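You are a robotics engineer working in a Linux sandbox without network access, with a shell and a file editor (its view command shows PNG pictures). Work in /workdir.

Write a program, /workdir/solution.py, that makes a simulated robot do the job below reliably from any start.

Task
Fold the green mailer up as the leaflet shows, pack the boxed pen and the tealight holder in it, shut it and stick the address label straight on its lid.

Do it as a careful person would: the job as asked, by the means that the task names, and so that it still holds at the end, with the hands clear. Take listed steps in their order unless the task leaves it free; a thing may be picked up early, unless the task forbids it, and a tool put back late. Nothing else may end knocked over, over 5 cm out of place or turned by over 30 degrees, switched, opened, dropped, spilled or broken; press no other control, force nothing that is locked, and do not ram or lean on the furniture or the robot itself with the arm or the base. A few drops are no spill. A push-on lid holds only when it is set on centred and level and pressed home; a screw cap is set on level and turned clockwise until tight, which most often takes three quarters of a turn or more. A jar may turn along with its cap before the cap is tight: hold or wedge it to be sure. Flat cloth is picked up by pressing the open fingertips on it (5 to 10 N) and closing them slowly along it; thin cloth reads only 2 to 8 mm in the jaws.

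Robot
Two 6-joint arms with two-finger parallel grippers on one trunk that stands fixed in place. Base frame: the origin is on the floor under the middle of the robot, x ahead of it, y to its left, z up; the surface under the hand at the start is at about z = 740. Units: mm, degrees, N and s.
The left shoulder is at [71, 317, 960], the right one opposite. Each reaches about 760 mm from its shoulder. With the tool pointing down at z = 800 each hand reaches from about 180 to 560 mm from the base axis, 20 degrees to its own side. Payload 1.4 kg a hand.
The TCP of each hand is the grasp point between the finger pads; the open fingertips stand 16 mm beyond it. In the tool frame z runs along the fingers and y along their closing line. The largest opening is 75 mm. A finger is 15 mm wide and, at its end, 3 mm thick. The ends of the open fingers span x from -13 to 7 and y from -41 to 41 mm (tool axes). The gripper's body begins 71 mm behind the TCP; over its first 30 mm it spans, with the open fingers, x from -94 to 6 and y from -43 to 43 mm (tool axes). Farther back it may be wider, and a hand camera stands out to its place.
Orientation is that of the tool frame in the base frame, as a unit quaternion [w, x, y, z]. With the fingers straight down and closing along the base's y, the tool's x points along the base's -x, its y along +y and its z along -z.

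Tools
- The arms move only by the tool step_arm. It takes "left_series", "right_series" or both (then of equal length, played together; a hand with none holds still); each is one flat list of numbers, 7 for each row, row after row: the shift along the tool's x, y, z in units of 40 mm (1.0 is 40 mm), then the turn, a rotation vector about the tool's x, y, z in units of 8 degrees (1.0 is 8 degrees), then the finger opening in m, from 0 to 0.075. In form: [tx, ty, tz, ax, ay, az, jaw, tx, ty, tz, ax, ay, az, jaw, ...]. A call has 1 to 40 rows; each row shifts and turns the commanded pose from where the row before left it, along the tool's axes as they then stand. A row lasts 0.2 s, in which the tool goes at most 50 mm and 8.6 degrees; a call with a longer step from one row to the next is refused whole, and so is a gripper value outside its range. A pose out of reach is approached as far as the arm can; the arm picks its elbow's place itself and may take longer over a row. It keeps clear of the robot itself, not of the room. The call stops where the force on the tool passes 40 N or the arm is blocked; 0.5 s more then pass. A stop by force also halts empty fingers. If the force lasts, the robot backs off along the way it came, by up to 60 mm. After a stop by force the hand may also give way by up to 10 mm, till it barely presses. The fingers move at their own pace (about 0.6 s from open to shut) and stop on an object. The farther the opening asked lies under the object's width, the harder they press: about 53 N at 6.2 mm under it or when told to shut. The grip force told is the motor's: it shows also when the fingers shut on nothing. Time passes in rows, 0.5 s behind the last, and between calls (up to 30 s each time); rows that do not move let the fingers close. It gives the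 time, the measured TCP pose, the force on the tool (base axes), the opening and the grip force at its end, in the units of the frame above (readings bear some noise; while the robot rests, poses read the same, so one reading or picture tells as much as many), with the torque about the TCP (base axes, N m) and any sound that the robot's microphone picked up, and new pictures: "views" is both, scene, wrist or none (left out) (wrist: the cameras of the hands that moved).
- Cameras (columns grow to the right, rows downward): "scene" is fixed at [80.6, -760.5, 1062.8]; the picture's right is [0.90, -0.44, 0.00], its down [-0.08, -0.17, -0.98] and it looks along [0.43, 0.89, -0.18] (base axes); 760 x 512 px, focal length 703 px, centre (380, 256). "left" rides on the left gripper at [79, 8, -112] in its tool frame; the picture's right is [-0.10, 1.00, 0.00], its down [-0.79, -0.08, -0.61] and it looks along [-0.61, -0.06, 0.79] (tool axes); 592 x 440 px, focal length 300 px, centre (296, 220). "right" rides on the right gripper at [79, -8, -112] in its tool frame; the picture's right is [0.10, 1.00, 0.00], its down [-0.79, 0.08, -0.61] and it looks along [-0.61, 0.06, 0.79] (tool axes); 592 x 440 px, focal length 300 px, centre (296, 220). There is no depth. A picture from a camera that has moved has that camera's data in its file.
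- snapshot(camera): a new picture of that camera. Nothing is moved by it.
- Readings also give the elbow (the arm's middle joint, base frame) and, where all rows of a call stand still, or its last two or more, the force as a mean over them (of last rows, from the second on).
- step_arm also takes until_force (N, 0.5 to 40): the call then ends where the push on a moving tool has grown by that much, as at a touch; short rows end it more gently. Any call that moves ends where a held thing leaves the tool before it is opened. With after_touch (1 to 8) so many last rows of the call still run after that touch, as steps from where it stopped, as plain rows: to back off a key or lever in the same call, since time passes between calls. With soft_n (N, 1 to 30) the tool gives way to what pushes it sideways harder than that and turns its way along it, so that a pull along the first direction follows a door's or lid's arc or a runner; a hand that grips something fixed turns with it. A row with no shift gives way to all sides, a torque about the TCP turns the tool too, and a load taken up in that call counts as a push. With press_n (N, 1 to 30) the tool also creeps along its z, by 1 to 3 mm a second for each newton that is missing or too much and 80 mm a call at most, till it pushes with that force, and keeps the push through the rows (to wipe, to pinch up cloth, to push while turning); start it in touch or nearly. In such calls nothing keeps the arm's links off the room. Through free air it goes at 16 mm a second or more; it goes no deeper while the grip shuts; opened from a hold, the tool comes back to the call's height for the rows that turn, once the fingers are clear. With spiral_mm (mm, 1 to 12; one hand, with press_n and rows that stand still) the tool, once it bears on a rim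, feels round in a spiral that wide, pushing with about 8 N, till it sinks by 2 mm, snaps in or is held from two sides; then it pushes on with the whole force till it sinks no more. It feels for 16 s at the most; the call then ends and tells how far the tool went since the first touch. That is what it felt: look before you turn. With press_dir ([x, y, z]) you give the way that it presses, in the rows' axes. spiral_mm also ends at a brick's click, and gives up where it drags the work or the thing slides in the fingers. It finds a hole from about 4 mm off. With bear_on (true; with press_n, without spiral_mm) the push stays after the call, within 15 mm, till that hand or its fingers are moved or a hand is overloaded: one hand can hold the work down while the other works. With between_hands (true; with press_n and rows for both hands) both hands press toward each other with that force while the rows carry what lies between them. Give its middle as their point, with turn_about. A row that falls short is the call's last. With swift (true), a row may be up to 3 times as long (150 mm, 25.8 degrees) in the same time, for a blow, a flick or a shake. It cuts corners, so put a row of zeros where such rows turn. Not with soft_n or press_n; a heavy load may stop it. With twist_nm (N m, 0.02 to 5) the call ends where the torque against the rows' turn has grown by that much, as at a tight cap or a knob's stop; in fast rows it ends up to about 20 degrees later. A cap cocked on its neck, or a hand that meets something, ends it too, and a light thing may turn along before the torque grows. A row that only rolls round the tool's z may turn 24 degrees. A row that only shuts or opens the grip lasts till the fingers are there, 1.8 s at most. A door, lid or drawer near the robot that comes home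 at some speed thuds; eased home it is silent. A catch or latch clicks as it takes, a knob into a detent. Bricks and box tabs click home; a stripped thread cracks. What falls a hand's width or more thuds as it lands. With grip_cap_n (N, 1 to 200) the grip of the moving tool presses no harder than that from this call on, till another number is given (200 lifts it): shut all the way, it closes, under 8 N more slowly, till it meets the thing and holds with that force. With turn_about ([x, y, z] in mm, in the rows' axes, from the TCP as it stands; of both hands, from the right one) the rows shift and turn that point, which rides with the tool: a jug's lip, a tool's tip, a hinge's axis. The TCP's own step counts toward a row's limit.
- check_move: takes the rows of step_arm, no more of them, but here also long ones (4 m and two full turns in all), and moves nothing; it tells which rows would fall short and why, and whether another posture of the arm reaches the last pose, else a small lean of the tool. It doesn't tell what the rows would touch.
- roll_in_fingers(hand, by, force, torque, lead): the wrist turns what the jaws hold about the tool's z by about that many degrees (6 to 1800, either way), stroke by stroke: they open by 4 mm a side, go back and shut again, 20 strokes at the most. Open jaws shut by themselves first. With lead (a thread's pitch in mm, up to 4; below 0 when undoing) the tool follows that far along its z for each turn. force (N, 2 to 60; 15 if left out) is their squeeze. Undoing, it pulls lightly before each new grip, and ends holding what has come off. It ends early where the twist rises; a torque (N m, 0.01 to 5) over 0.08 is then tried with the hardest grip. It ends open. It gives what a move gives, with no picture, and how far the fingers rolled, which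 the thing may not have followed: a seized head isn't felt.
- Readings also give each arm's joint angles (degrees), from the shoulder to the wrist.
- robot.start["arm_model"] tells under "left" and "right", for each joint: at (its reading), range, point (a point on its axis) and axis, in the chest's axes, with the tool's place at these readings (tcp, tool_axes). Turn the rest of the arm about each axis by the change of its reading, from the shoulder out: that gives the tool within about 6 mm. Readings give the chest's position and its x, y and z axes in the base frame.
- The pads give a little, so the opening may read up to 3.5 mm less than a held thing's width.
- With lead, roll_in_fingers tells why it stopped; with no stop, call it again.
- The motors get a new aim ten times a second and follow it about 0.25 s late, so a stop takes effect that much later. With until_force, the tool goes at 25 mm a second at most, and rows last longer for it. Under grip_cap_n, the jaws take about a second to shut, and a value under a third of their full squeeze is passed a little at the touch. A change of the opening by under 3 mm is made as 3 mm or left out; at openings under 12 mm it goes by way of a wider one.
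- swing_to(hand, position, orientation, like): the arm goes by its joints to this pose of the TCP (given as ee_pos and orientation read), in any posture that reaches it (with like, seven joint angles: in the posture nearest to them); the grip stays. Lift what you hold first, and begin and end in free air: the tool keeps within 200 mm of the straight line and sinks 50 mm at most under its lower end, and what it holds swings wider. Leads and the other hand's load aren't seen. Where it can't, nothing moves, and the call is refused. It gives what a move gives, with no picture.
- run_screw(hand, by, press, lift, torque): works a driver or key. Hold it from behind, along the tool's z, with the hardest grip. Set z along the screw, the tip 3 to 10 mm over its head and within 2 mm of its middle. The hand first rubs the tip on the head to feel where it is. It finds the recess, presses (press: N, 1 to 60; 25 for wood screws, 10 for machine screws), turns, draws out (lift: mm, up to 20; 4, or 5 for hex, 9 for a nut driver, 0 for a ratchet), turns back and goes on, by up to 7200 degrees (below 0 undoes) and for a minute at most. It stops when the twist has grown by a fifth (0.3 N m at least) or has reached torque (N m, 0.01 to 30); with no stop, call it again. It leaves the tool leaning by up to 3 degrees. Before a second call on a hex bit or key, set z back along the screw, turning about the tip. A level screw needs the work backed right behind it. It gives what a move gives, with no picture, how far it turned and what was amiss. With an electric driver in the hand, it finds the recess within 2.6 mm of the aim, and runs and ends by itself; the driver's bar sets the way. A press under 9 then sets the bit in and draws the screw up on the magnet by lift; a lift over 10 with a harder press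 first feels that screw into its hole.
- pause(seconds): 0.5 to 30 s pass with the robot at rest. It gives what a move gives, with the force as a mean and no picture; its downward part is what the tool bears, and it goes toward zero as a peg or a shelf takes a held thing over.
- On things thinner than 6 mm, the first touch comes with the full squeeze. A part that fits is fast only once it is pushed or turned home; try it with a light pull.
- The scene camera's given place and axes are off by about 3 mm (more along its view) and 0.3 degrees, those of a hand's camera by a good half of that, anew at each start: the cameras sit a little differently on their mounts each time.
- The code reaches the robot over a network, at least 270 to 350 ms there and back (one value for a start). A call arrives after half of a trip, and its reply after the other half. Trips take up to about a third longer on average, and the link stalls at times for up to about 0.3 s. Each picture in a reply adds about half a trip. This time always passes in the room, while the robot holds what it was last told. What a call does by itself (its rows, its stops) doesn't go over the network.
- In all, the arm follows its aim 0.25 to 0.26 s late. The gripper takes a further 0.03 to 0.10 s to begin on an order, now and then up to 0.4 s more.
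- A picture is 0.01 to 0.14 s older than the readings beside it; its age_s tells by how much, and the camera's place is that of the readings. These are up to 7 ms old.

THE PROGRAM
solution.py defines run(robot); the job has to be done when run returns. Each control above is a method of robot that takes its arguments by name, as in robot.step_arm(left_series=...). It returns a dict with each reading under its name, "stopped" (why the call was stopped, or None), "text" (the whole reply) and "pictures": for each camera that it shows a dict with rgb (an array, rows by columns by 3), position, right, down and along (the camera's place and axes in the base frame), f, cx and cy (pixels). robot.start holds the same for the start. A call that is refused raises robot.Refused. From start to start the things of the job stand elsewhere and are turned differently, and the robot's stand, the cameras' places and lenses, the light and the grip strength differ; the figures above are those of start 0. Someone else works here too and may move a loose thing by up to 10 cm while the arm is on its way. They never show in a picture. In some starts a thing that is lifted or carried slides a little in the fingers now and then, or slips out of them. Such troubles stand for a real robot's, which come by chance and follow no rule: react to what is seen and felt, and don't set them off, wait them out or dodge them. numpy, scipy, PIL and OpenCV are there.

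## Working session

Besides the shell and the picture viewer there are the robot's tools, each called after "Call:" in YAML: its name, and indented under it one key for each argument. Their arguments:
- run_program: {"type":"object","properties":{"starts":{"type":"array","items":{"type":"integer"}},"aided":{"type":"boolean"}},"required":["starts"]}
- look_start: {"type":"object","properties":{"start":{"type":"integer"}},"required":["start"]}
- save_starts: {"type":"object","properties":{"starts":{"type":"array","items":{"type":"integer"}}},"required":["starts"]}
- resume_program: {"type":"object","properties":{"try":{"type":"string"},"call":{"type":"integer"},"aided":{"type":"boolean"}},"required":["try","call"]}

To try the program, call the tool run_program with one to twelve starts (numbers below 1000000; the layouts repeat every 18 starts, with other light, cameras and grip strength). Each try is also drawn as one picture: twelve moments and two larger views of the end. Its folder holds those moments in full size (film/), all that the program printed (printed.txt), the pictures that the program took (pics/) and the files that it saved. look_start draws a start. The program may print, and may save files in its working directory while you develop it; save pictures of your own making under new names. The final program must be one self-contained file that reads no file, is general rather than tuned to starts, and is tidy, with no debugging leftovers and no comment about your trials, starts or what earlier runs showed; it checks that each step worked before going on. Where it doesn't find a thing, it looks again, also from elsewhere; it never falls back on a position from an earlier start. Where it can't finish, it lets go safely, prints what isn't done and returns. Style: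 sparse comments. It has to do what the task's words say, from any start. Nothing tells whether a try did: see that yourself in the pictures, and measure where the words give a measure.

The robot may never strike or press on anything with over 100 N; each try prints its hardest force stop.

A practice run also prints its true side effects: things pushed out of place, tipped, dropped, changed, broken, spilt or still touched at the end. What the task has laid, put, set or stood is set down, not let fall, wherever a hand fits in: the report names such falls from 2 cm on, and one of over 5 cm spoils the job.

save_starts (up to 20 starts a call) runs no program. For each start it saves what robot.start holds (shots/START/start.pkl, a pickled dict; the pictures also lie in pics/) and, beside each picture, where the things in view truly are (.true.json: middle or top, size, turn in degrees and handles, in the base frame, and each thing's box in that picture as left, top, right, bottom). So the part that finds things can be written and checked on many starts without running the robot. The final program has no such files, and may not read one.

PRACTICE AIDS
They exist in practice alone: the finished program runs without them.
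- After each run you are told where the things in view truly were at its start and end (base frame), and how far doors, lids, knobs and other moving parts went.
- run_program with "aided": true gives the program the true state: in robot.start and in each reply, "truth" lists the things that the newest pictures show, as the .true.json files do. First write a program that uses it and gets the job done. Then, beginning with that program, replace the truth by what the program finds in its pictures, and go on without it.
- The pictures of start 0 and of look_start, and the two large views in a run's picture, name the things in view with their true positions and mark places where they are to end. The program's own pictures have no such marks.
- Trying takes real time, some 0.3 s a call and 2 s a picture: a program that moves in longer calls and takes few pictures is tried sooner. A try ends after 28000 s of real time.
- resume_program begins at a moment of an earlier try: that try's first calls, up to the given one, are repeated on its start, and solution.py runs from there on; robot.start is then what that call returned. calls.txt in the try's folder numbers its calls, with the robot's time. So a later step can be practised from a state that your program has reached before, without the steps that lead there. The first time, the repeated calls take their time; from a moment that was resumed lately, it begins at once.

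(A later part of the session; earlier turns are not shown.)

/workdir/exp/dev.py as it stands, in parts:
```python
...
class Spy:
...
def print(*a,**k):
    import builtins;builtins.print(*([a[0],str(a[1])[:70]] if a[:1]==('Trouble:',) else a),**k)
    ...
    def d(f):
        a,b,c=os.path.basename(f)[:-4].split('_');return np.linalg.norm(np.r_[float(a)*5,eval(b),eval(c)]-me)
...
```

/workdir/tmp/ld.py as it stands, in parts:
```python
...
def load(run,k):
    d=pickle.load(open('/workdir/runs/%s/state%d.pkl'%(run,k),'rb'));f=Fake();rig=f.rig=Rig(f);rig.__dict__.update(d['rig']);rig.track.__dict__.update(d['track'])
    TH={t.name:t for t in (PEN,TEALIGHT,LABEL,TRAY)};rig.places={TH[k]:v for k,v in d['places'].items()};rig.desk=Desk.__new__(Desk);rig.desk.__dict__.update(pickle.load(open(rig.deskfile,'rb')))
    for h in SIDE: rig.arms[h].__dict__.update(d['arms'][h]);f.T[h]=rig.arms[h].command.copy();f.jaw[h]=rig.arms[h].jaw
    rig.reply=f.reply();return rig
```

```bash
cd /workdir && cat exp/dev.py && cat tr.py && cat tmp/ld.py && cat tmp/sub.py && python3 tr.py 93 4 81 125
```

```text
import pickle,os,time,traceback,glob
np.set_printoptions(precision=1,suppress=True,linewidth=220)
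CHEAT=False;STOP=None
SHORT={'front wall':'front','back wall':'back','right outer wall':'right outer','left outer wall':'left outer','right wall top':'right top','left wall top':'left top','right inner wall':'right inner','left inner wall':'left inner','tuck flap':'tuck','left lid wing':'left wing','right lid wing':'right wing'}
ABBR=lambda n:n if '_' not in n else ''.join(w[0] for w in n.split('_')).capitalize()
def log(*a): print(*a,file=open('trace.txt','a'))
def ints(v): return ','.join('%d'%round(x) for x in v)
def where():
    st=[f for f in traceback.extract_stack() if f.name not in('<module>','call','where','move','play','travel','steps','stages','run','<lambda>','see_logged','grip','snap','after','play_logged','plan_logged') and 'solution' in f.filename]
    return '%s:%d'%(st[-1].name,st[-1].lineno) if st else ''
class Spy:
    def __init__(s,robot): s._r=robot;s.stage=0;s.start=robot.start;s.n=0;s.ang={};s.things={};s.shown={};s.first={};s.note(robot.start)
    def note(s,r):
        s.last=r
        for t in r.get('truth',[]):
            if 'mailer' not in t['name'] and 'centre' in t and (s.stage<5 or t['name'] in('order board','label feeder')):
                o=s.first.setdefault(t['name'],t['centre'])
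                if np.linalg.norm(np.subtract(o,t['centre']))>4 and not any(w in where() for w in ('pack','label','shove')): log('  MOVED',s.n,t['name'],ints(np.subtract(t['centre'],o)));s.first[t['name']]=t['centre']
                if any(w in where() for w in ('pack','label')): s.first[t['name']]=t['centre']
            s.things[t['name']]=t
            if t['name'].startswith('green mailer ') and 'now' in t: s.ang[SHORT.get(t['name'][13:],t['name'][13:]).replace(' ','_')]=t['now']
    def changed(s):
        new={k:v for k,v in s.ang.items() if abs(v-s.shown.get(k,0))>=1.5};s.shown.update(new);return ' '.join('%s=%d'%(ABBR(k),v) for k,v in new.items())
    def __getattr__(s,name):
        f=getattr(s._r,name)
        if name=='Refused': return f
        def call(**k):
            try: r=f(**k)
            except s._r.Refused as e: s.n+=1;log('  ! REFUSED',s.n,where(),str(e)[:200]);raise
            s.n+=1;s.note(r)
            extra=[l for l in r['text'].split('\n') if not any(w in l for w in ('_ee_pos','_orientation','_wrist_','_finger_gap','_grasp_force','_joint angles','_elbow','mean force','chest','joints allow','picture','stopped','stops so far')) and not l.startswith('t:') and l.strip() and l!='taken']
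            if r.get('stopped'): log('  !',s.n,r['stopped'][:60 if 'held' in r['stopped'] else 130],*([] if 'held thing' in r['stopped'] else ['FL',r['left_wrist_force'],'FR',r['right_wrist_force']]),*extra)
            elif extra: log('  !',s.n,*extra)
            return r
        return call
def true_place(rig):
    m=rig.robot.things['green mailer'];return vec(*m['centre'][:2],m['yaw'])+getattr(rig,'gauge',0)
def rel(rig,name):
    t=rig.robot.things[name];m=rig.robot.things['green mailer']
    return '%s(%s y%d t%d)'%(name.split()[0 if name[0]=='t' else -1][:3],ints(apply(inv(lying(true_place(rig)-rig.gauge)),t['centre'])),wrap(t['yaw']-m['yaw']),t.get('tilt',0))
_play=Rig.play
def play_logged(rig,steps,*a,**k):
    try: _play(rig,steps,*a,**k)
    finally:
        s=rig.robot;Mi=inv(rig.track.M);o=[];w=where()
        if rig.desk:
            for h in steps: o+=[h[0].upper(),'e',ints(apply(Mi@rig.tool(h),TIP)-apply(Mi@rig.aim(h),TIP)),'F',ints(Mi[:3,:3]@rig.reply[h+'_wrist_force']),'g%.0f'%rig.gap(h)]
            m=s.things.get('green mailer')
            if m:
                o+=['dM',ints(true_place(rig)-rig.track.place),*(['tilt',m['tilt']] if m['tilt'] else []),s.changed()]
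                if 'pack' in w: o+=[rel(rig,'boxed pen'),rel(rig,'tealight holder')]
                if 'label' in w: o+=[rel(rig,'address label')]
            log(s.n,w,*o)
Rig.play=play_logged
def thin(reply):
    r={k:v for k,v in reply.items() if k!='truth'};r['pictures']={c:{**p,'rgb':cv2.imencode('.png',p['rgb'])[1]} for c,p in (r.get('pictures') or {}).items()};return r
_see=see
def see_logged(rig,*a,**k):
    s=rig.robot;before=copy.deepcopy(rig.track.__dict__);t0=time.process_time();tips=lambda:{h:apply(inv(rig.track.M)@rig.tool(h),TIP) for h in SIDE};tb=tips()
    try: return _see(rig,*a,**k)
    finally:
        true=true_place(rig) if 'green mailer' in s.things else None
        if rig.desk: pickle.dump(dict(places={k.name:v for k,v in rig.places.items()},track=before,reply=thin(rig.reply),a=a,k=k,true=true,ang=dict(s.ang),n=s.n,where=where(),tilt=s.things.get('green mailer',{}).get('tilt')),open('sees.pkl','ab'))
        if true is not None and rig.desk:
            off={n:(rig.track.angle(n),v) for n,v in s.ang.items() if abs(rig.track.angle(n)-v)>=4};e=rig.track.place-true
            log('   see',where(),'%.1fs'%(time.process_time()-t0),'err',e,*['%s=%.0f/%d'%(ABBR(n),*v) for n,v in off.items()],*['%s>%s'%(h[0].upper(),ints(v-tb[h])) for h,v in tips().items() if np.linalg.norm(v-tb[h])>4 and np.linalg.norm(v)<330])
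            if CHEAT:
                if np.linalg.norm(e*vec(1,1,2))>6: rig.track.x[PLACE]=true;log('   CHEAT place')
                for n,v in off.items(): rig.track.expect(n,v[1],2)
see=see_logged
_bp=best_place
def plan_logged(rig,side,*a,**k):
    r=_bp(rig,side,*a,**k);log('   plan',where(),side,'%.1f'%r[0],ints(r[1]),'way',r[2]);return r
best_place=plan_logged
_ih=in_hand
def in_hand(rig,g):
    r=_ih(rig,g);log('   grasp',g,r,rig.slant);return r
_wd=withdraw
def withdraw(rig):
    import sys;e=sys.exc_info()[1];log('TROUBLE @%d'%rig.robot.n,str(e)[:60],*['%s:%d'%(x.name,x.lineno) for x in traceback.extract_tb(e.__traceback__) if x.name not in('stages','attempt','play_logged','see_logged')][:4]);_wd(rig)
def print(*a,**k):
    import builtins;builtins.print(*([a[0],str(a[1])[:70]] if a[:1]==('Trouble:',) else a),**k)
def key(r): return '/workdir/tmp/state/%s_%s_%s.pkl'%(r['t'],r['left_ee_pos'],r['right_ee_pos'])
def nearest(r):
    F=glob.glob('/workdir/tmp/state/*.pkl');me=np.r_[r['t']*5,r['left_ee_pos'],r['right_ee_pos']]
    def d(f):
        a,b,c=os.path.basename(f)[:-4].split('_');return np.linalg.norm(np.r_[float(a)*5,eval(b),eval(c)]-me)
    f=min(F,key=d);log('resume',os.path.basename(f)[:8],'off %.1f'%d(f));return f
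THINGS={t.name:t for t in (PEN,TEALIGHT,LABEL,TRAY)}
def stages(robot,steps):
    spy=Spy(robot);rig=Rig(spy);done=[];marks=[]
    if robot.start['t']>0:
        d=pickle.load(open(nearest(robot.start),'rb'));done=d['done'];rig.__dict__.update(d['rig']);spy.n=d['n'];spy.ang={**d['ang'],**spy.ang};spy.things={**d['things'],**spy.things};spy.shown=dict(spy.ang)
        rig.track.__dict__.update(d['track']);rig.places={THINGS[k]:v for k,v in d['places'].items()};rig.desk=Desk.__new__(Desk);rig.desk.__dict__.update(pickle.load(open(rig.deskfile,'rb')))
        for h in SIDE: rig.arms[h].__dict__.update(d['arms'][h])
    def save(name):
        done.append(name)
        if not hasattr(rig,'deskfile'):
            rig.deskfile='/workdir/tmp/desks/%s.pkl'%ints(rig.track.place*10);pickle.dump({k:v for k,v in rig.desk.__dict__.items() if k!='solid'},open(rig.deskfile,'wb'));log('desk',rig.deskfile,'edge',rig.desk.edge,'place',rig.track.place)
        state=dict(done=done,rig={k:v for k,v in rig.__dict__.items() if k not in('robot','reply','track','arms','desk','places')},places={k.name:v for k,v in rig.places.items()},track=rig.track.__dict__,arms={h:a.__dict__ for h,a in rig.arms.items()},n=spy.n,ang=spy.ang,things=spy.things)
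        pickle.dump(state,open(key(rig.reply),'wb'));pickle.dump(state,open('state%d.pkl'%len(done),'wb'))
        log('== %s done: call %d t %.0f'%(name,spy.n,rig.reply['t']));marks.append(str(spy.n))
    try:
        for name,f in steps:
            if name in done: continue
            spy.stage=len(done);attempt(rig,f)
            if not done and 'green mailer' in spy.things: rig.gauge=rig.track.place-true_place(rig);rig.gauge[2]=0;log('gauge',rig.gauge)
            save(name)
            if name==STOP: break
    except Exception as e:
        msg='ERROR in %s @%d %r '%(name,spy.n,e)+' '.join(['%s:%d'%(x.name,x.lineno) for x in traceback.extract_tb(e.__traceback__) if x.name not in('stages','attempt','play_logged','see_logged')][:5]);log(msg);print(msg)
    print('calls',*marks)
if 'attempt' not in globals():
    def attempt(rig,f): f(rig)
def run(robot): stages(robot,STEPS)
"""tr.py run start [from [to]] : compact view of a trace."""
import sys,re
L=open('/workdir/runs/%03d_start%s/trace.txt'%(int(sys.argv[1]),sys.argv[2])).read().split('\n');a=int(sys.argv[3]) if len(sys.argv)>3 else 0;b=int(sys.argv[4]) if len(sys.argv)>4 else 9999;n=0
for l in L:
    m=re.match(r'(\d+) (\w+)',l)
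    if m: n=int(m[1])
    if not a<=n<=b or 'stops so far' in l or 'MOVED' in l and n>160 and ('pen' in l or 'tea' in l or 'address' in l): continue
    l=re.sub(r' [LR][ti]=\d+/\d+','',l)
    if m and m[2] in('approach','settle','park') and '=' not in l and 'tilt' not in l: continue
    if l.startswith('   see') and '=' not in l and '>' not in l:
        e=[float(x) for x in re.search(r'\[(.*)\]',l)[1].split()]
        if max(map(abs,e))<3: continue
    print(re.sub(r' \d\.\ds| g0(?= )','',l)[:170].replace('plan plan_','').rstrip())
import sys
ARGS=sys.argv[1:];sys.argv=['x']
exec(open('/workdir/dry.py').read().split("if __name"+"__")[0])
np.set_printoptions(precision=1)
def load(run,k):
    d=pickle.load(open('/workdir/runs/%s/state%d.pkl'%(run,k),'rb'));f=Fake();rig=f.rig=Rig(f);rig.__dict__.update(d['rig']);rig.track.__dict__.update(d['track'])
    TH={t.name:t for t in (PEN,TEALIGHT,LABEL,TRAY)};rig.places={TH[k]:v for k,v in d['places'].items()};rig.desk=Desk.__new__(Desk);rig.desk.__dict__.update(pickle.load(open(rig.deskfile,'rb')))
    for h in SIDE: rig.arms[h].__dict__.update(d['arms'][h]);f.T[h]=rig.arms[h].command.copy();f.jaw[h]=rig.arms[h].jaw
    rig.reply=f.reply();return rig
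import glob as _g
def _f(f): return f if '/' in f else _g.glob('/workdir/src/'+f+'*')[0]
def sub(f,a,b,n=1):
    f=_f(f);s=open(f).read();assert s.count(a)>=1,(f,a);open(f,'w').write(s.replace(a,b) if n==0 else s.replace(a,b,n))
def redo(f,start,end,new):
    f=_f(f);s=open(f).read();i=s.index(start);j=s.index(end,i+1) if end else len(s);open(f,'w').write(s[:i]+new+s[j:])
84 take_hold:1401 L e 0,-1,1 F 0,0,1 g35 dM -1,0,-1
85 take_hold:1402 L e -1,-1,-1 F 0,1,1 g2 dM -3,-1,-1 front=90 back=62
86 carry:1415 L e 0,1,1 F 0,2,1 g2 dM -43,2,0 tilt 1 front=88
87 arrange:1438 L e -1,-1,0 F -1,0,0 g35 dM -1,0,0 front=86
88 arrange:1439 L e 1,1,-1 F 0,0,-1 g35 dM -1,0,0
90 take_hold:1401 L e -3,4,5 F -4,4,4 g45 dM 0,1,0
91 take_hold:1402 L e 0,-1,-1 F -1,2,0 g2 dM 1,1,0
92 first_side:1760 L e -1,0,-3 F -2,2,7 g2 dM 1,1,1 tilt 1 back=84
93 approach:1316 R e -1,1,1 F 1,4,1 dM 0,0,0 tilt 1
94 push_ears:1706 R e 0,1,1 F 1,3,0 dM 0,-1,0 tilt 1
95 push_ears:1707 R e -2,10,11 F 1,-2,1 dM 1,-3,1 tilt 1 Rbe=169
96 push_ears:1708 R e -1,-1,0 F -1,2,-2 dM 0,-3,0 tilt 1 Rbe=87
97 approach:1316 R e 0,-1,-2 F -2,-2,1 dM 0,0,-1 tilt 1
   see approach:1317 err [0.4 0.5 0.6] Lt=-3/0
98 push_ears:1706 R e -1,-1,0 F 0,0,1 dM 0,-1,-1 tilt 1
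99 push_ears:1707 R e -7,-19,-5 F 0,-2,3 dM -5,0,-3 front=78 Rfe=169
100 push_ears:1708 R e -1,-1,0 F -2,-2,-2 dM -4,0,-3 Rfe=88
   see push_ears:1709 err [0.1 0.4 0.5] R>3,10,0
101 first_side:1764 R e 0,-1,-1 F 0,0,1 dM 0,0,0
102 first_side:1765 R e -1,0,2 F 0,1,-2 dM 3,-1,1 front=86
   see approach:1317 err [0.2 0.5 0.5] Lt=-3/0 R>-1,-12,0
104 roll_side:1717 L e 0,0,-2 F 1,-2,2 g2 dM 0,-2,1 tilt 4 Lo=2 back=79
105 roll_side:1718 R e 11,3,-2 F 3,1,-1 g8 dM 3,1,1 tilt 4
106 roll_side:1719 L e -4,1,-3 F -4,4,7 g2 dM 3,2,1 tilt 1 Ro=5 Rt=3 back=81 Ri=3
   see roll_side:1721 err [0.6 0.1 0.8] Ro=10/5 Lt=-3/1 Rt=-2/3 R>2,-10,0
107 roll_side:1723 R e 6,3,2 F 4,4,0 g20 dM 2,-1,1 Lbe=-1 Ro=21 Rt=16 Ri=14
108 roll_side:1723 R e -2,1,2 F 2,2,0 g42 dM 0,-1,0 tilt 1 Ro=61 Rt=13 Ri=7
109 roll_side:1723 R e -1,0,-2 F 2,5,0 g72 dM 0,-1,0 tilt 1 Rfe=90 Ro=90 Rt=33 Ri=13 Rbe=90
110 roll_side:1725 L e -1,0,-2 F -3,3,8 g2 dM 0,-1,0 tilt 1 Lbe=0 back=89
111 roll_side:1723 R e -9,-12,-10 F 0,-1,3 g66 dM -1,-1,0 Rt=95 Ri=10
112 roll_side:1723 R e 2,-7,-8 F 2,-3,4 g36 dM -1,-1,0 Rt=99 Lo=0 Ri=49
  ! 113 stopped in row 7 (right hand): the held thing left the tool;
114 latch:1734 R e -2,6,11 F 1,-1,1 g16 dM 5,0,1 tilt 1 Rt=69 Ri=108
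115 latch:1735 R e -3,6,10 F 2,-3,1 g11 dM 5,1,1 tilt 1
  ! 116 heard: click, click
116 latch:1738 R e -5,3,-1 F 3,-3,21 g10 dM 5,2,1 Rt=80 Ri=100
117 latch:1739 R e 0,4,3 F -1,2,0 g16 dM 4,2,1
   see latch:1742 err [0.8 4.3 0.4] Lt=-3/1 L>6,-4,0 R>5,-10,-1
118 let_go:1015 L e -1,16,26 F 2,-2,-3 g36 dM 0,-4,-1
119 let_go:1015 R e 0,0,1 F 0,-1,-2 g30 dM 0,-5,0
== fold the first side wall done: call 119 t 412
120 park:1086 L e -10,6,5 F 0,1,0 g36 dM -17,-4,11 Lw=-27
   see approach:1317 err [-0.2  0.1 -0. ] Lw=-38/-27 Lt=-3/0
123 take_hold:1401 R e 0,1,0 F -1,1,1 g35 dM -1,0,0
124 take_hold:1402 R e 0,1,0 F -1,-1,1 g9 dM -2,1,-1
   plan second_side:1781 left 4.8 420,60,-92 way 0
125 carry:1415 R e 0,0,0 F 1,-1,1 g9 dM 30,-15,-30
```

```bash
cd /workdir && python3 tr.py 93 4 117 160; ls runs/093_start4/ runs/093_start4/pics | head -30; sed -n 115,122p runs/093_start4/calls.txt | cut -c1-250
```

```text
117 latch:1739 R e 0,4,3 F -1,2,0 g16 dM 4,2,1
   see latch:1742 err [0.8 4.3 0.4] Lt=-3/1 L>6,-4,0 R>5,-10,-1
118 let_go:1015 L e -1,16,26 F 2,-2,-3 g36 dM 0,-4,-1
119 let_go:1015 R e 0,0,1 F 0,-1,-2 g30 dM 0,-5,0
== fold the first side wall done: call 119 t 412
120 park:1086 L e -10,6,5 F 0,1,0 g36 dM -17,-4,11 Lw=-27
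   see approach:1317 err [-0.2  0.1 -0. ] Lw=-38/-27 Lt=-3/0
123 take_hold:1401 R e 0,1,0 F -1,1,1 g35 dM -1,0,0
124 take_hold:1402 R e 0,1,0 F -1,-1,1 g9 dM -2,1,-1
   plan second_side:1781 left 4.8 420,60,-92 way 0
125 carry:1415 R e 0,0,0 F 1,-1,1 g9 dM 30,-15,-30
126 second_side:1782 R e 1,-1,-2 F 2,-1,12 g9 dM -1,-1,-1
128 push_ears:1706 L e 3,0,3 F 0,-8,3 dM 0,0,0
129 push_ears:1707 L e 2,11,9 F -1,-1,3 dM 0,0,0 Lbe=172
130 push_ears:1708 L e -1,2,1 F 1,-2,-1 dM 0,0,0 Lbe=89
   see push_ears:1709 err [1.  0.8 0.2] Lbe=94/89
132 push_ears:1706 L e 0,0,2 F 0,0,2 dM 0,0,0
133 push_ears:1707 L e 5,-12,-2 F -1,-2,2 dM 0,-1,0 Lfe=172
134 push_ears:1708 L e -1,1,1 F 0,1,-5 dM 0,0,0 Lfe=90
136 roll_side:1717 R e 4,-2,-3 F -1,1,-1 g9 dM -6,-3,0 tilt 5
137 roll_side:1718 L e -6,2,0 F -5,4,-2 g8 dM -6,-7,0 tilt 4
138 roll_side:1719 R e 6,-2,-2 F 2,-2,15 g9 dM -4,-6,0 Li=3 Lt=4 Lo=7
   see roll_side:1721 err [0.9 2.4 0.3] Lt=-3/4 L>-4,4,0 R>-4,3,0
139 roll_side:1723 L e -5,8,2 F -3,3,-2 g20 dM -1,-2,0 Li=11 Lt=12 Lo=24
140 roll_side:1723 L e 1,2,1 F -4,3,0 g42 dM -1,-2,0 Li=7 Lt=7 Lo=62
141 roll_side:1723 L e -18,16,9 F -9,0,6 g72 dM 8,-7,-3 Li=2 Lt=4 Lo=90
142 roll_side:1725 R e 4,3,-2 F -2,2,11 g9 dM 9,-7,-4
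143 roll_side:1723 L e -21,40,39 F -15,-9,15 g67 dM 21,-27,-9 Li=12 Lt=14 Rt=82 Lo=80 Ri=97
144 roll_side:1723 L e -9,41,40 F -4,-1,8 g38 dM 21,-29,-8 Li=7 Lt=66 Lo=78
145 let_go:1015 R e 4,3,0 F -1,1,-1 g30 dM 19,-29,-9 Lbe=91 Li=1 Lt=58 Lo=90 Ri=96
147 latch:1734 L e 14,50,58 F 0,0,7 g16 dM 23,-38,-10 Lbe=89 Li=5 Lt=55 Lo=72
148 latch:1735 L e 1,10,14 F -1,0,0 dM 17,-104,4 Li=1 Lt=30 Lo=51
149 latch:1738 L e -8,-17,-17 F 0,-2,15 dM 17,-109,7 Li=5 Lt=46 Lo=35
150 latch:1738 L e -11,-19,-19 F -1,-5,26 dM 17,-111,8 Lt=43
151 latch:1738 L e -15,-23,-23 F 0,-5,27 dM 17,-111,8 Li=3 Lt=37 Lo=38
152 latch:1739 L e -1,-2,-2 F 0,-1,-1 g16 dM 17,-112,7 Li=1 Lt=30 Lo=43
   see latch:1744 err [1.6 1.2 0.3] Lt=-3/30 Lo=5/43 L>-109,1,0
153 latch:1734 L e 5,7,11 F 3,2,-2 g16 dM 19,-78,7 Lt=33 Lo=63
154 latch:1735 L e 6,7,12 F 2,1,0 g12 dM 19,-78,7
  ! 155 stopped in row 5 (left hand): the force on the tool passed its limit at 40 N (the readings are from after the stop); the commanded FL [-0.9, 0.0, 0.7] FR [-0.6, 1
155 latch:1738 L e 0,0,0 F 0,-1,1 g12 dM 20,-79,7 Li=8 Lt=56 Lo=41
156 latch:1739 L e -4,-5,-4 F 1,0,-1 g16 dM 19,-80,7 Li=3 Lt=38 Lo=52
   see latch:1744 err [1.7 2.3 0.1] Lt=-2/38 Lo=26/52 L>-78,6,0 R>-100,-37,0
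157 latch:1734 L e 2,2,6 F 4,1,-2 g16 dM 31,-70,7 Li=2 Lt=34 Lo=65
158 latch:1735 L e 2,3,7 F 3,0,0 dM 31,-70,7
159 latch:1738 L e -9,-9,-19 F 4,-1,17 dM 31,-72,7 Lo=63
160 latch:1738 L e -14,-12,-23 F 0,-4,25 dM 31,-73,8
runs/093_start4/:
calls.txt
film
film.png
pics
printed.txt
sees.pkl
solution.py
state1.pkl
state2.pkl
state3.pkl
state4.pkl
state5.pkl
state6.pkl
state7.pkl
state8.pkl
state9.pkl
trace.txt

runs/093_start4/pics:
000_left.json
000_left.png
000_right.json
000_right.png
000_scene.json
000_scene.png
004_left.json
004_left.png
005_left.json
005_left.png
115 401.4 s step_arm
116 403.4 s step_arm
117 406.2 s step_arm
118 409.6 s step_arm
119 412.2 s step_arm
120 417.3 s step_arm
121 418.8 s step_arm
122 421.1 s step_arm
```

```bash
cd /workdir && for r in runs/09[0-7]_start*; do awk -v r=$r '/held thing|passed its limit|blocked/ {s=$0} / let_go/ { split($0,a," "); n=split(a[5],e,","); m=sqrt(e[1]^2+e[2]^2+e[3]^2); if (m>12) print r, $1,$2,$3,$5,$7, " | last stop:", substr(s,1,60)}' $r/trace.txt; done 2>/dev/null | head -40
```

```text
runs/090_start13 138 let_go:1005 R 4,15,24 -2,-1,-1  | last stop:   ! 134 stopped in row 1 (left hand): the held thing left th
runs/093_start0 155 let_go:1015 L -1,12,19 1,0,-1  | last stop:   ! 153 stopped in row 2 (right hand): the arm was blocked; 
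runs/093_start0 156 let_go:1015 R 5,-4,-12 -5,8,-1  | last stop:   ! 153 stopped in row 2 (right hand): the arm was blocked; 
runs/093_start1 140 let_go:1015 R 4,21,32 0,-1,-2  | last stop:   ! 132 stopped in row 7 (left hand): the held thing left th
runs/093_start2 112 let_go:1015 R -2,-6,-16 0,-4,-1  | last stop: TROUBLE @110 stopped in row 1 (right hand): the arm was bloc
runs/093_start2 154 let_go:1015 R 1,18,36 -1,0,-1  | last stop:   ! 150 stopped in row 7 (left hand): the held thing left th
runs/093_start2 187 let_go:1015 R 6,-7,-14 0,-1,-1  | last stop:   ! 185 stopped in row 3 (right hand): the arm was blocked; 
runs/093_start4 118 let_go:1015 L -1,16,26 2,-2,-3  | last stop:   ! 113 stopped in row 7 (right hand): the held thing left t
runs/093_start5 129 let_go:1015 L 2,8,18 1,0,-3  | last stop:   ! 124 stopped in row 7 (right hand): the held thing left t
```

```bash
cd /workdir && for s in 0 1 2 4 5 8 13 15 17; do echo "== $s"; grep -E "^  ! |TROUBLE|== " runs/093_start$s/trace.txt | cut -c1-90 | grep -v "heard" | head -14; done
```

```text
== 0
== find the things done: call 26 t 107
== raise the back wall done: call 53 t 211
== raise the front wall done: call 85 t 304
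TROUBLE @96 the right arm does not reach there first_side:1763 push_ears:1704 approach:131
TROUBLE @107 the right arm does not reach there first_side:1759 take_hold:1399 approach:13
  ! 153 stopped in row 2 (right hand): the arm was blocked; the commanded pose is now the 
== fold the first side wall done: call 156 t 584
== fold the second side wall done: call 193 t 686
== pack the pen done: call 219 t 758
== pack the tealight holder done: call 235 t 798
== shut the lid done: call 271 t 903
== turn the box done: call 284 t 951
== stick on the label done: call 311 t 1009
== press the label down done: call 316 t 1038
== 1
== find the things done: call 25 t 96
  ! 27 right hand out of reach, approached as far as the arm can: row 10 (row 10: the arm 
== raise the back wall done: call 50 t 197
== raise the front wall done: call 80 t 286
  ! 118 stopped in row 7 (left hand): the held thing left the tool; 
  ! 125 stopped in row 7 (left hand): the held thing left the tool; 
  ! 132 stopped in row 7 (left hand): the held thing left the tool; 
TROUBLE @138 the tabs of the left wall did not click home first_side:1768 latch:1745
  ! REFUSED 145 review:1330 row 1 steps farther than a row can; nothing moved
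TROUBLE @145 row 1 steps farther than a row can; nothing moved review:1330 travel:1079 pla
TROUBLE @150 the right hand has not got the wall first_side:1756 arrange:1436 take_hold:14
TROUBLE @159 the right hand has not got the wall first_side:1756 arrange:1436 take_hold:14
== 2
== find the things done: call 26 t 104
== raise the back wall done: call 81 t 296
  ! 110 stopped in row 1 (right hand): the arm was blocked (hand on something outside); th
TROUBLE @110 stopped in row 1 (right hand): the arm was blocked (hand on  raise_front:1607
== raise the front wall done: call 118 t 409
  ! 150 stopped in row 7 (left hand): the held thing left the tool; 
== fold the first side wall done: call 155 t 534
  ! 168 the right forearm leant on something, up to 4 N
  ! 185 stopped in row 3 (right hand): the arm was blocked; the commanded pose is now the 
== fold the second side wall done: call 187 t 622
TROUBLE @220 the boxed pen could not be picked up pack_pen:2226 pack:1931 take:1898
TROUBLE @247 the boxed pen could not be picked up pack_pen:2226 pack:1931 take:1898
TROUBLE @270 the boxed pen could not be picked up pack_pen:2226 pack:1931 take:1898
TROUBLE @295 the boxed pen could not be picked up pack_pen:2226 pack:1931 take:1898
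== 4
== find the things done: call 25 t 97
== raise the back wall done: call 47 t 181
== raise the front wall done: call 81 t 280
  ! 113 stopped in row 7 (right hand): the held thing left the tool;
== fold the first side wall done: call 119 t 412
  ! 155 stopped in row 5 (left hand): the force on the tool passed its limit at 40 N (the 
TROUBLE @163 the tabs of the left wall did not click home second_side:1788 latch:1745
== fold the second side wall done: call 191 t 616
== pack the pen done: call 219 t 693
== pack the tealight holder done: call 235 t 735
== shut the lid done: call 271 t 840
== turn the box done: call 278 t 869
  ! 279 right hand out of reach, approached as far as the arm can: row 19 (row 19: the arm
  ! 280 right hand out of reach, approached as far as the arm can: row 1 (row 1: the arm w
== 5
== find the things done: call 24 t 88
== raise the back wall done: call 63 t 231
== raise the front wall done: call 91 t 316
  ! 124 stopped in row 7 (right hand): the held thing left the tool;
== fold the first side wall done: call 130 t 449
== fold the second side wall done: call 161 t 538
== pack the pen done: call 186 t 608
== pack the tealight holder done: call 203 t 650
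== shut the lid done: call 239 t 752
== turn the box done: call 246 t 780
== stick on the label done: call 272 t 837
  ! 274 stopped in row 21 (left hand): the force on the tool passed its limit at 40 N (the
TROUBLE @274 stopped in row 21 (left hand): the force on the tool passed  smooth_label:221
== press the label down done: call 285 t 885
== 8
== find the things done: call 24 t 94
== raise the back wall done: call 51 t 193
== raise the front wall done: call 81 t 280
== fold the first side wall done: call 119 t 414
== fold the second side wall done: call 159 t 530
  ! 219 stopped in row 3 (left hand): the held thing left the tool; 
TROUBLE @219 stopped in row 3 (left hand): the held thing left the tool;  pack_pen:2226 pa
== pack the pen done: call 252 t 782
== pack the tealight holder done: call 265 t 819
== shut the lid done: call 301 t 923
== turn the box done: call 314 t 972
  ! 315 right hand out of reach, approached as far as the arm can: row 11 (row 11: the arm
  ! 316 right hand out of reach, approached as far as the arm can: row 1 (row 1: the arm w
  ! 317 right hand out of reach, approached as far as the arm can: row 1 (row 1: the arm w
== 13
== find the things done: call 26 t 100
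== raise the back wall done: call 66 t 240
== raise the front wall done: call 97 t 332
== fold the first side wall done: call 135 t 463
== fold the second side wall done: call 166 t 554
== pack the pen done: call 191 t 636
== pack the tealight holder done: call 208 t 675
== shut the lid done: call 244 t 781
== turn the box done: call 263 t 849
TROUBLE @275 the label is not in the hand stick_label:2197 in_hand:2351 in_hand:2182
TROUBLE @284 the label was not found on its feeder stick_label:2190 take_label:2160
TROUBLE @291 the label was not found on its feeder stick_label:2190 take_label:2160
TROUBLE @298 the label was not found on its feeder stick_label:2190 take_label:2160
== 15
== find the things done: call 27 t 106
== raise the back wall done: call 61 t 226
== raise the front wall done: call 91 t 316
== fold the first side wall done: call 130 t 452
== fold the second side wall done: call 161 t 545
== pack the pen done: call 185 t 621
== pack the tealight holder done: call 201 t 657
== shut the lid done: call 237 t 762
== turn the box done: call 244 t 792
== stick on the label done: call 266 t 850
== press the label down done: call 271 t 879
== clear the hands done: call 272 t 883
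== 17
== find the things done: call 26 t 100
== raise the back wall done: call 53 t 198
== raise the front wall done: call 88 t 296
== fold the first side wall done: call 127 t 427
  ! 156 stopped in row 6 (right hand): the force on the tool passed its limit at 40 N (the
== fold the second side wall done: call 162 t 520
== pack the pen done: call 187 t 586
== pack the tealight holder done: call 202 t 622
== shut the lid done: call 238 t 724
== turn the box done: call 251 t 772
TROUBLE @262 the right arm does not reach there stick_label:2195 move:1132 steps:1127 line
== stick on the label done: call 289 t 856
== press the label down done: call 294 t 885
== clear the hands done: call 295 t 888
```

```bash
cd /workdir && grep -hE "^  ! " runs/09[0-7]_start*/trace.txt | grep -v heard | sed -E 's/^  ! [0-9]+ //; s/row [0-9]+/row N/g' | cut -c1-330 | sort | uniq -c | sort -rn | head -12; python3 - <<'E'
import pickle,glob
seen=set()
for f in glob.glob('/workdir/runs/09[0-7]_start*/sees.pkl'):
    with open(f,'rb') as h:
        while 1:
            try: d=pickle.load(h)
            except EOFError: break
            s=d['reply'].get('stopped')
            if s and s[14:40] not in seen: seen.add(s[14:40]);print(s)
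E
grep -rh "the commanded pose" runs/0[0-6]*/printed.txt | cut -c1-400 | sed -E 's/[0-9.-]+/N/g' | sort | uniq -c | sort -rn | head -5
```

```text
      6 stopped in row N (left hand): the held thing left the tool; 
      4 stopped in row N (right hand): the held thing left the tool;
      3 right hand out of reach, approached as far as the arm can: row N (row N: the arm would meet the robot's body; short by 7.0 mm and 5.0 degrees)
      3 right hand out of reach, approached as far as the arm can: row N (row N: the arm would meet the robot's body; short by 5.0 mm and 5.0 degrees)
      3 right hand out of reach, approached as far as the arm can: row N (row N: the arm would meet the robot's body; short by 4.0 mm and 5.0 degrees)
      3 right hand out of reach, approached as far as the arm can: row N (row N: the arm would meet the robot's body; short by 12.0 mm and 4.0 degrees)
      3 right hand out of reach, approached as far as the arm can: row N (row N: the arm would meet the robot's body; short by 11.0 mm and 4.0 degrees)
      2 right hand out of reach, approached as far as the arm can: row N (row N: the arm would meet the robot's body; short by 14.0 mm and 2.0 degrees)
      2 right hand out of reach, approached as far as the arm can: row N (row N: the arm would meet the robot's body; short by 10.0 mm and 5.0 degrees)
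      1 the right forearm leant on something, up to 4 N
      1 stopped in row N (right hand): the force on the tool passed its limit at 40 N (the readings are from after the stop); the commande FL [0.0, -0.4, 0.1] FR [0.7, 0.2, 1.1]
      1 stopped in row N (right hand): the arm was blocked; the commanded pose is now the measured one FL [0.0, 0.0, 0.5] FR [1.2, 1.3, 1.3]
      3    ! N stopped in row N (right hand): the force on the tool passed its limit at N N (the readings are from after the stop); the commanded pose is now the measured one stops so far: N, the hardest at N N stopped in row N (right hand): the force on the tool passed its limit at N N (the readings are from after the stop); the commanded pose is now the measured one
      1    ! N stopped in row N (right hand): the held thing left the tool; the commanded pose is now the measured one stopped in row N (right hand): the held thing left the tool; the commanded pose is now the measured one
```

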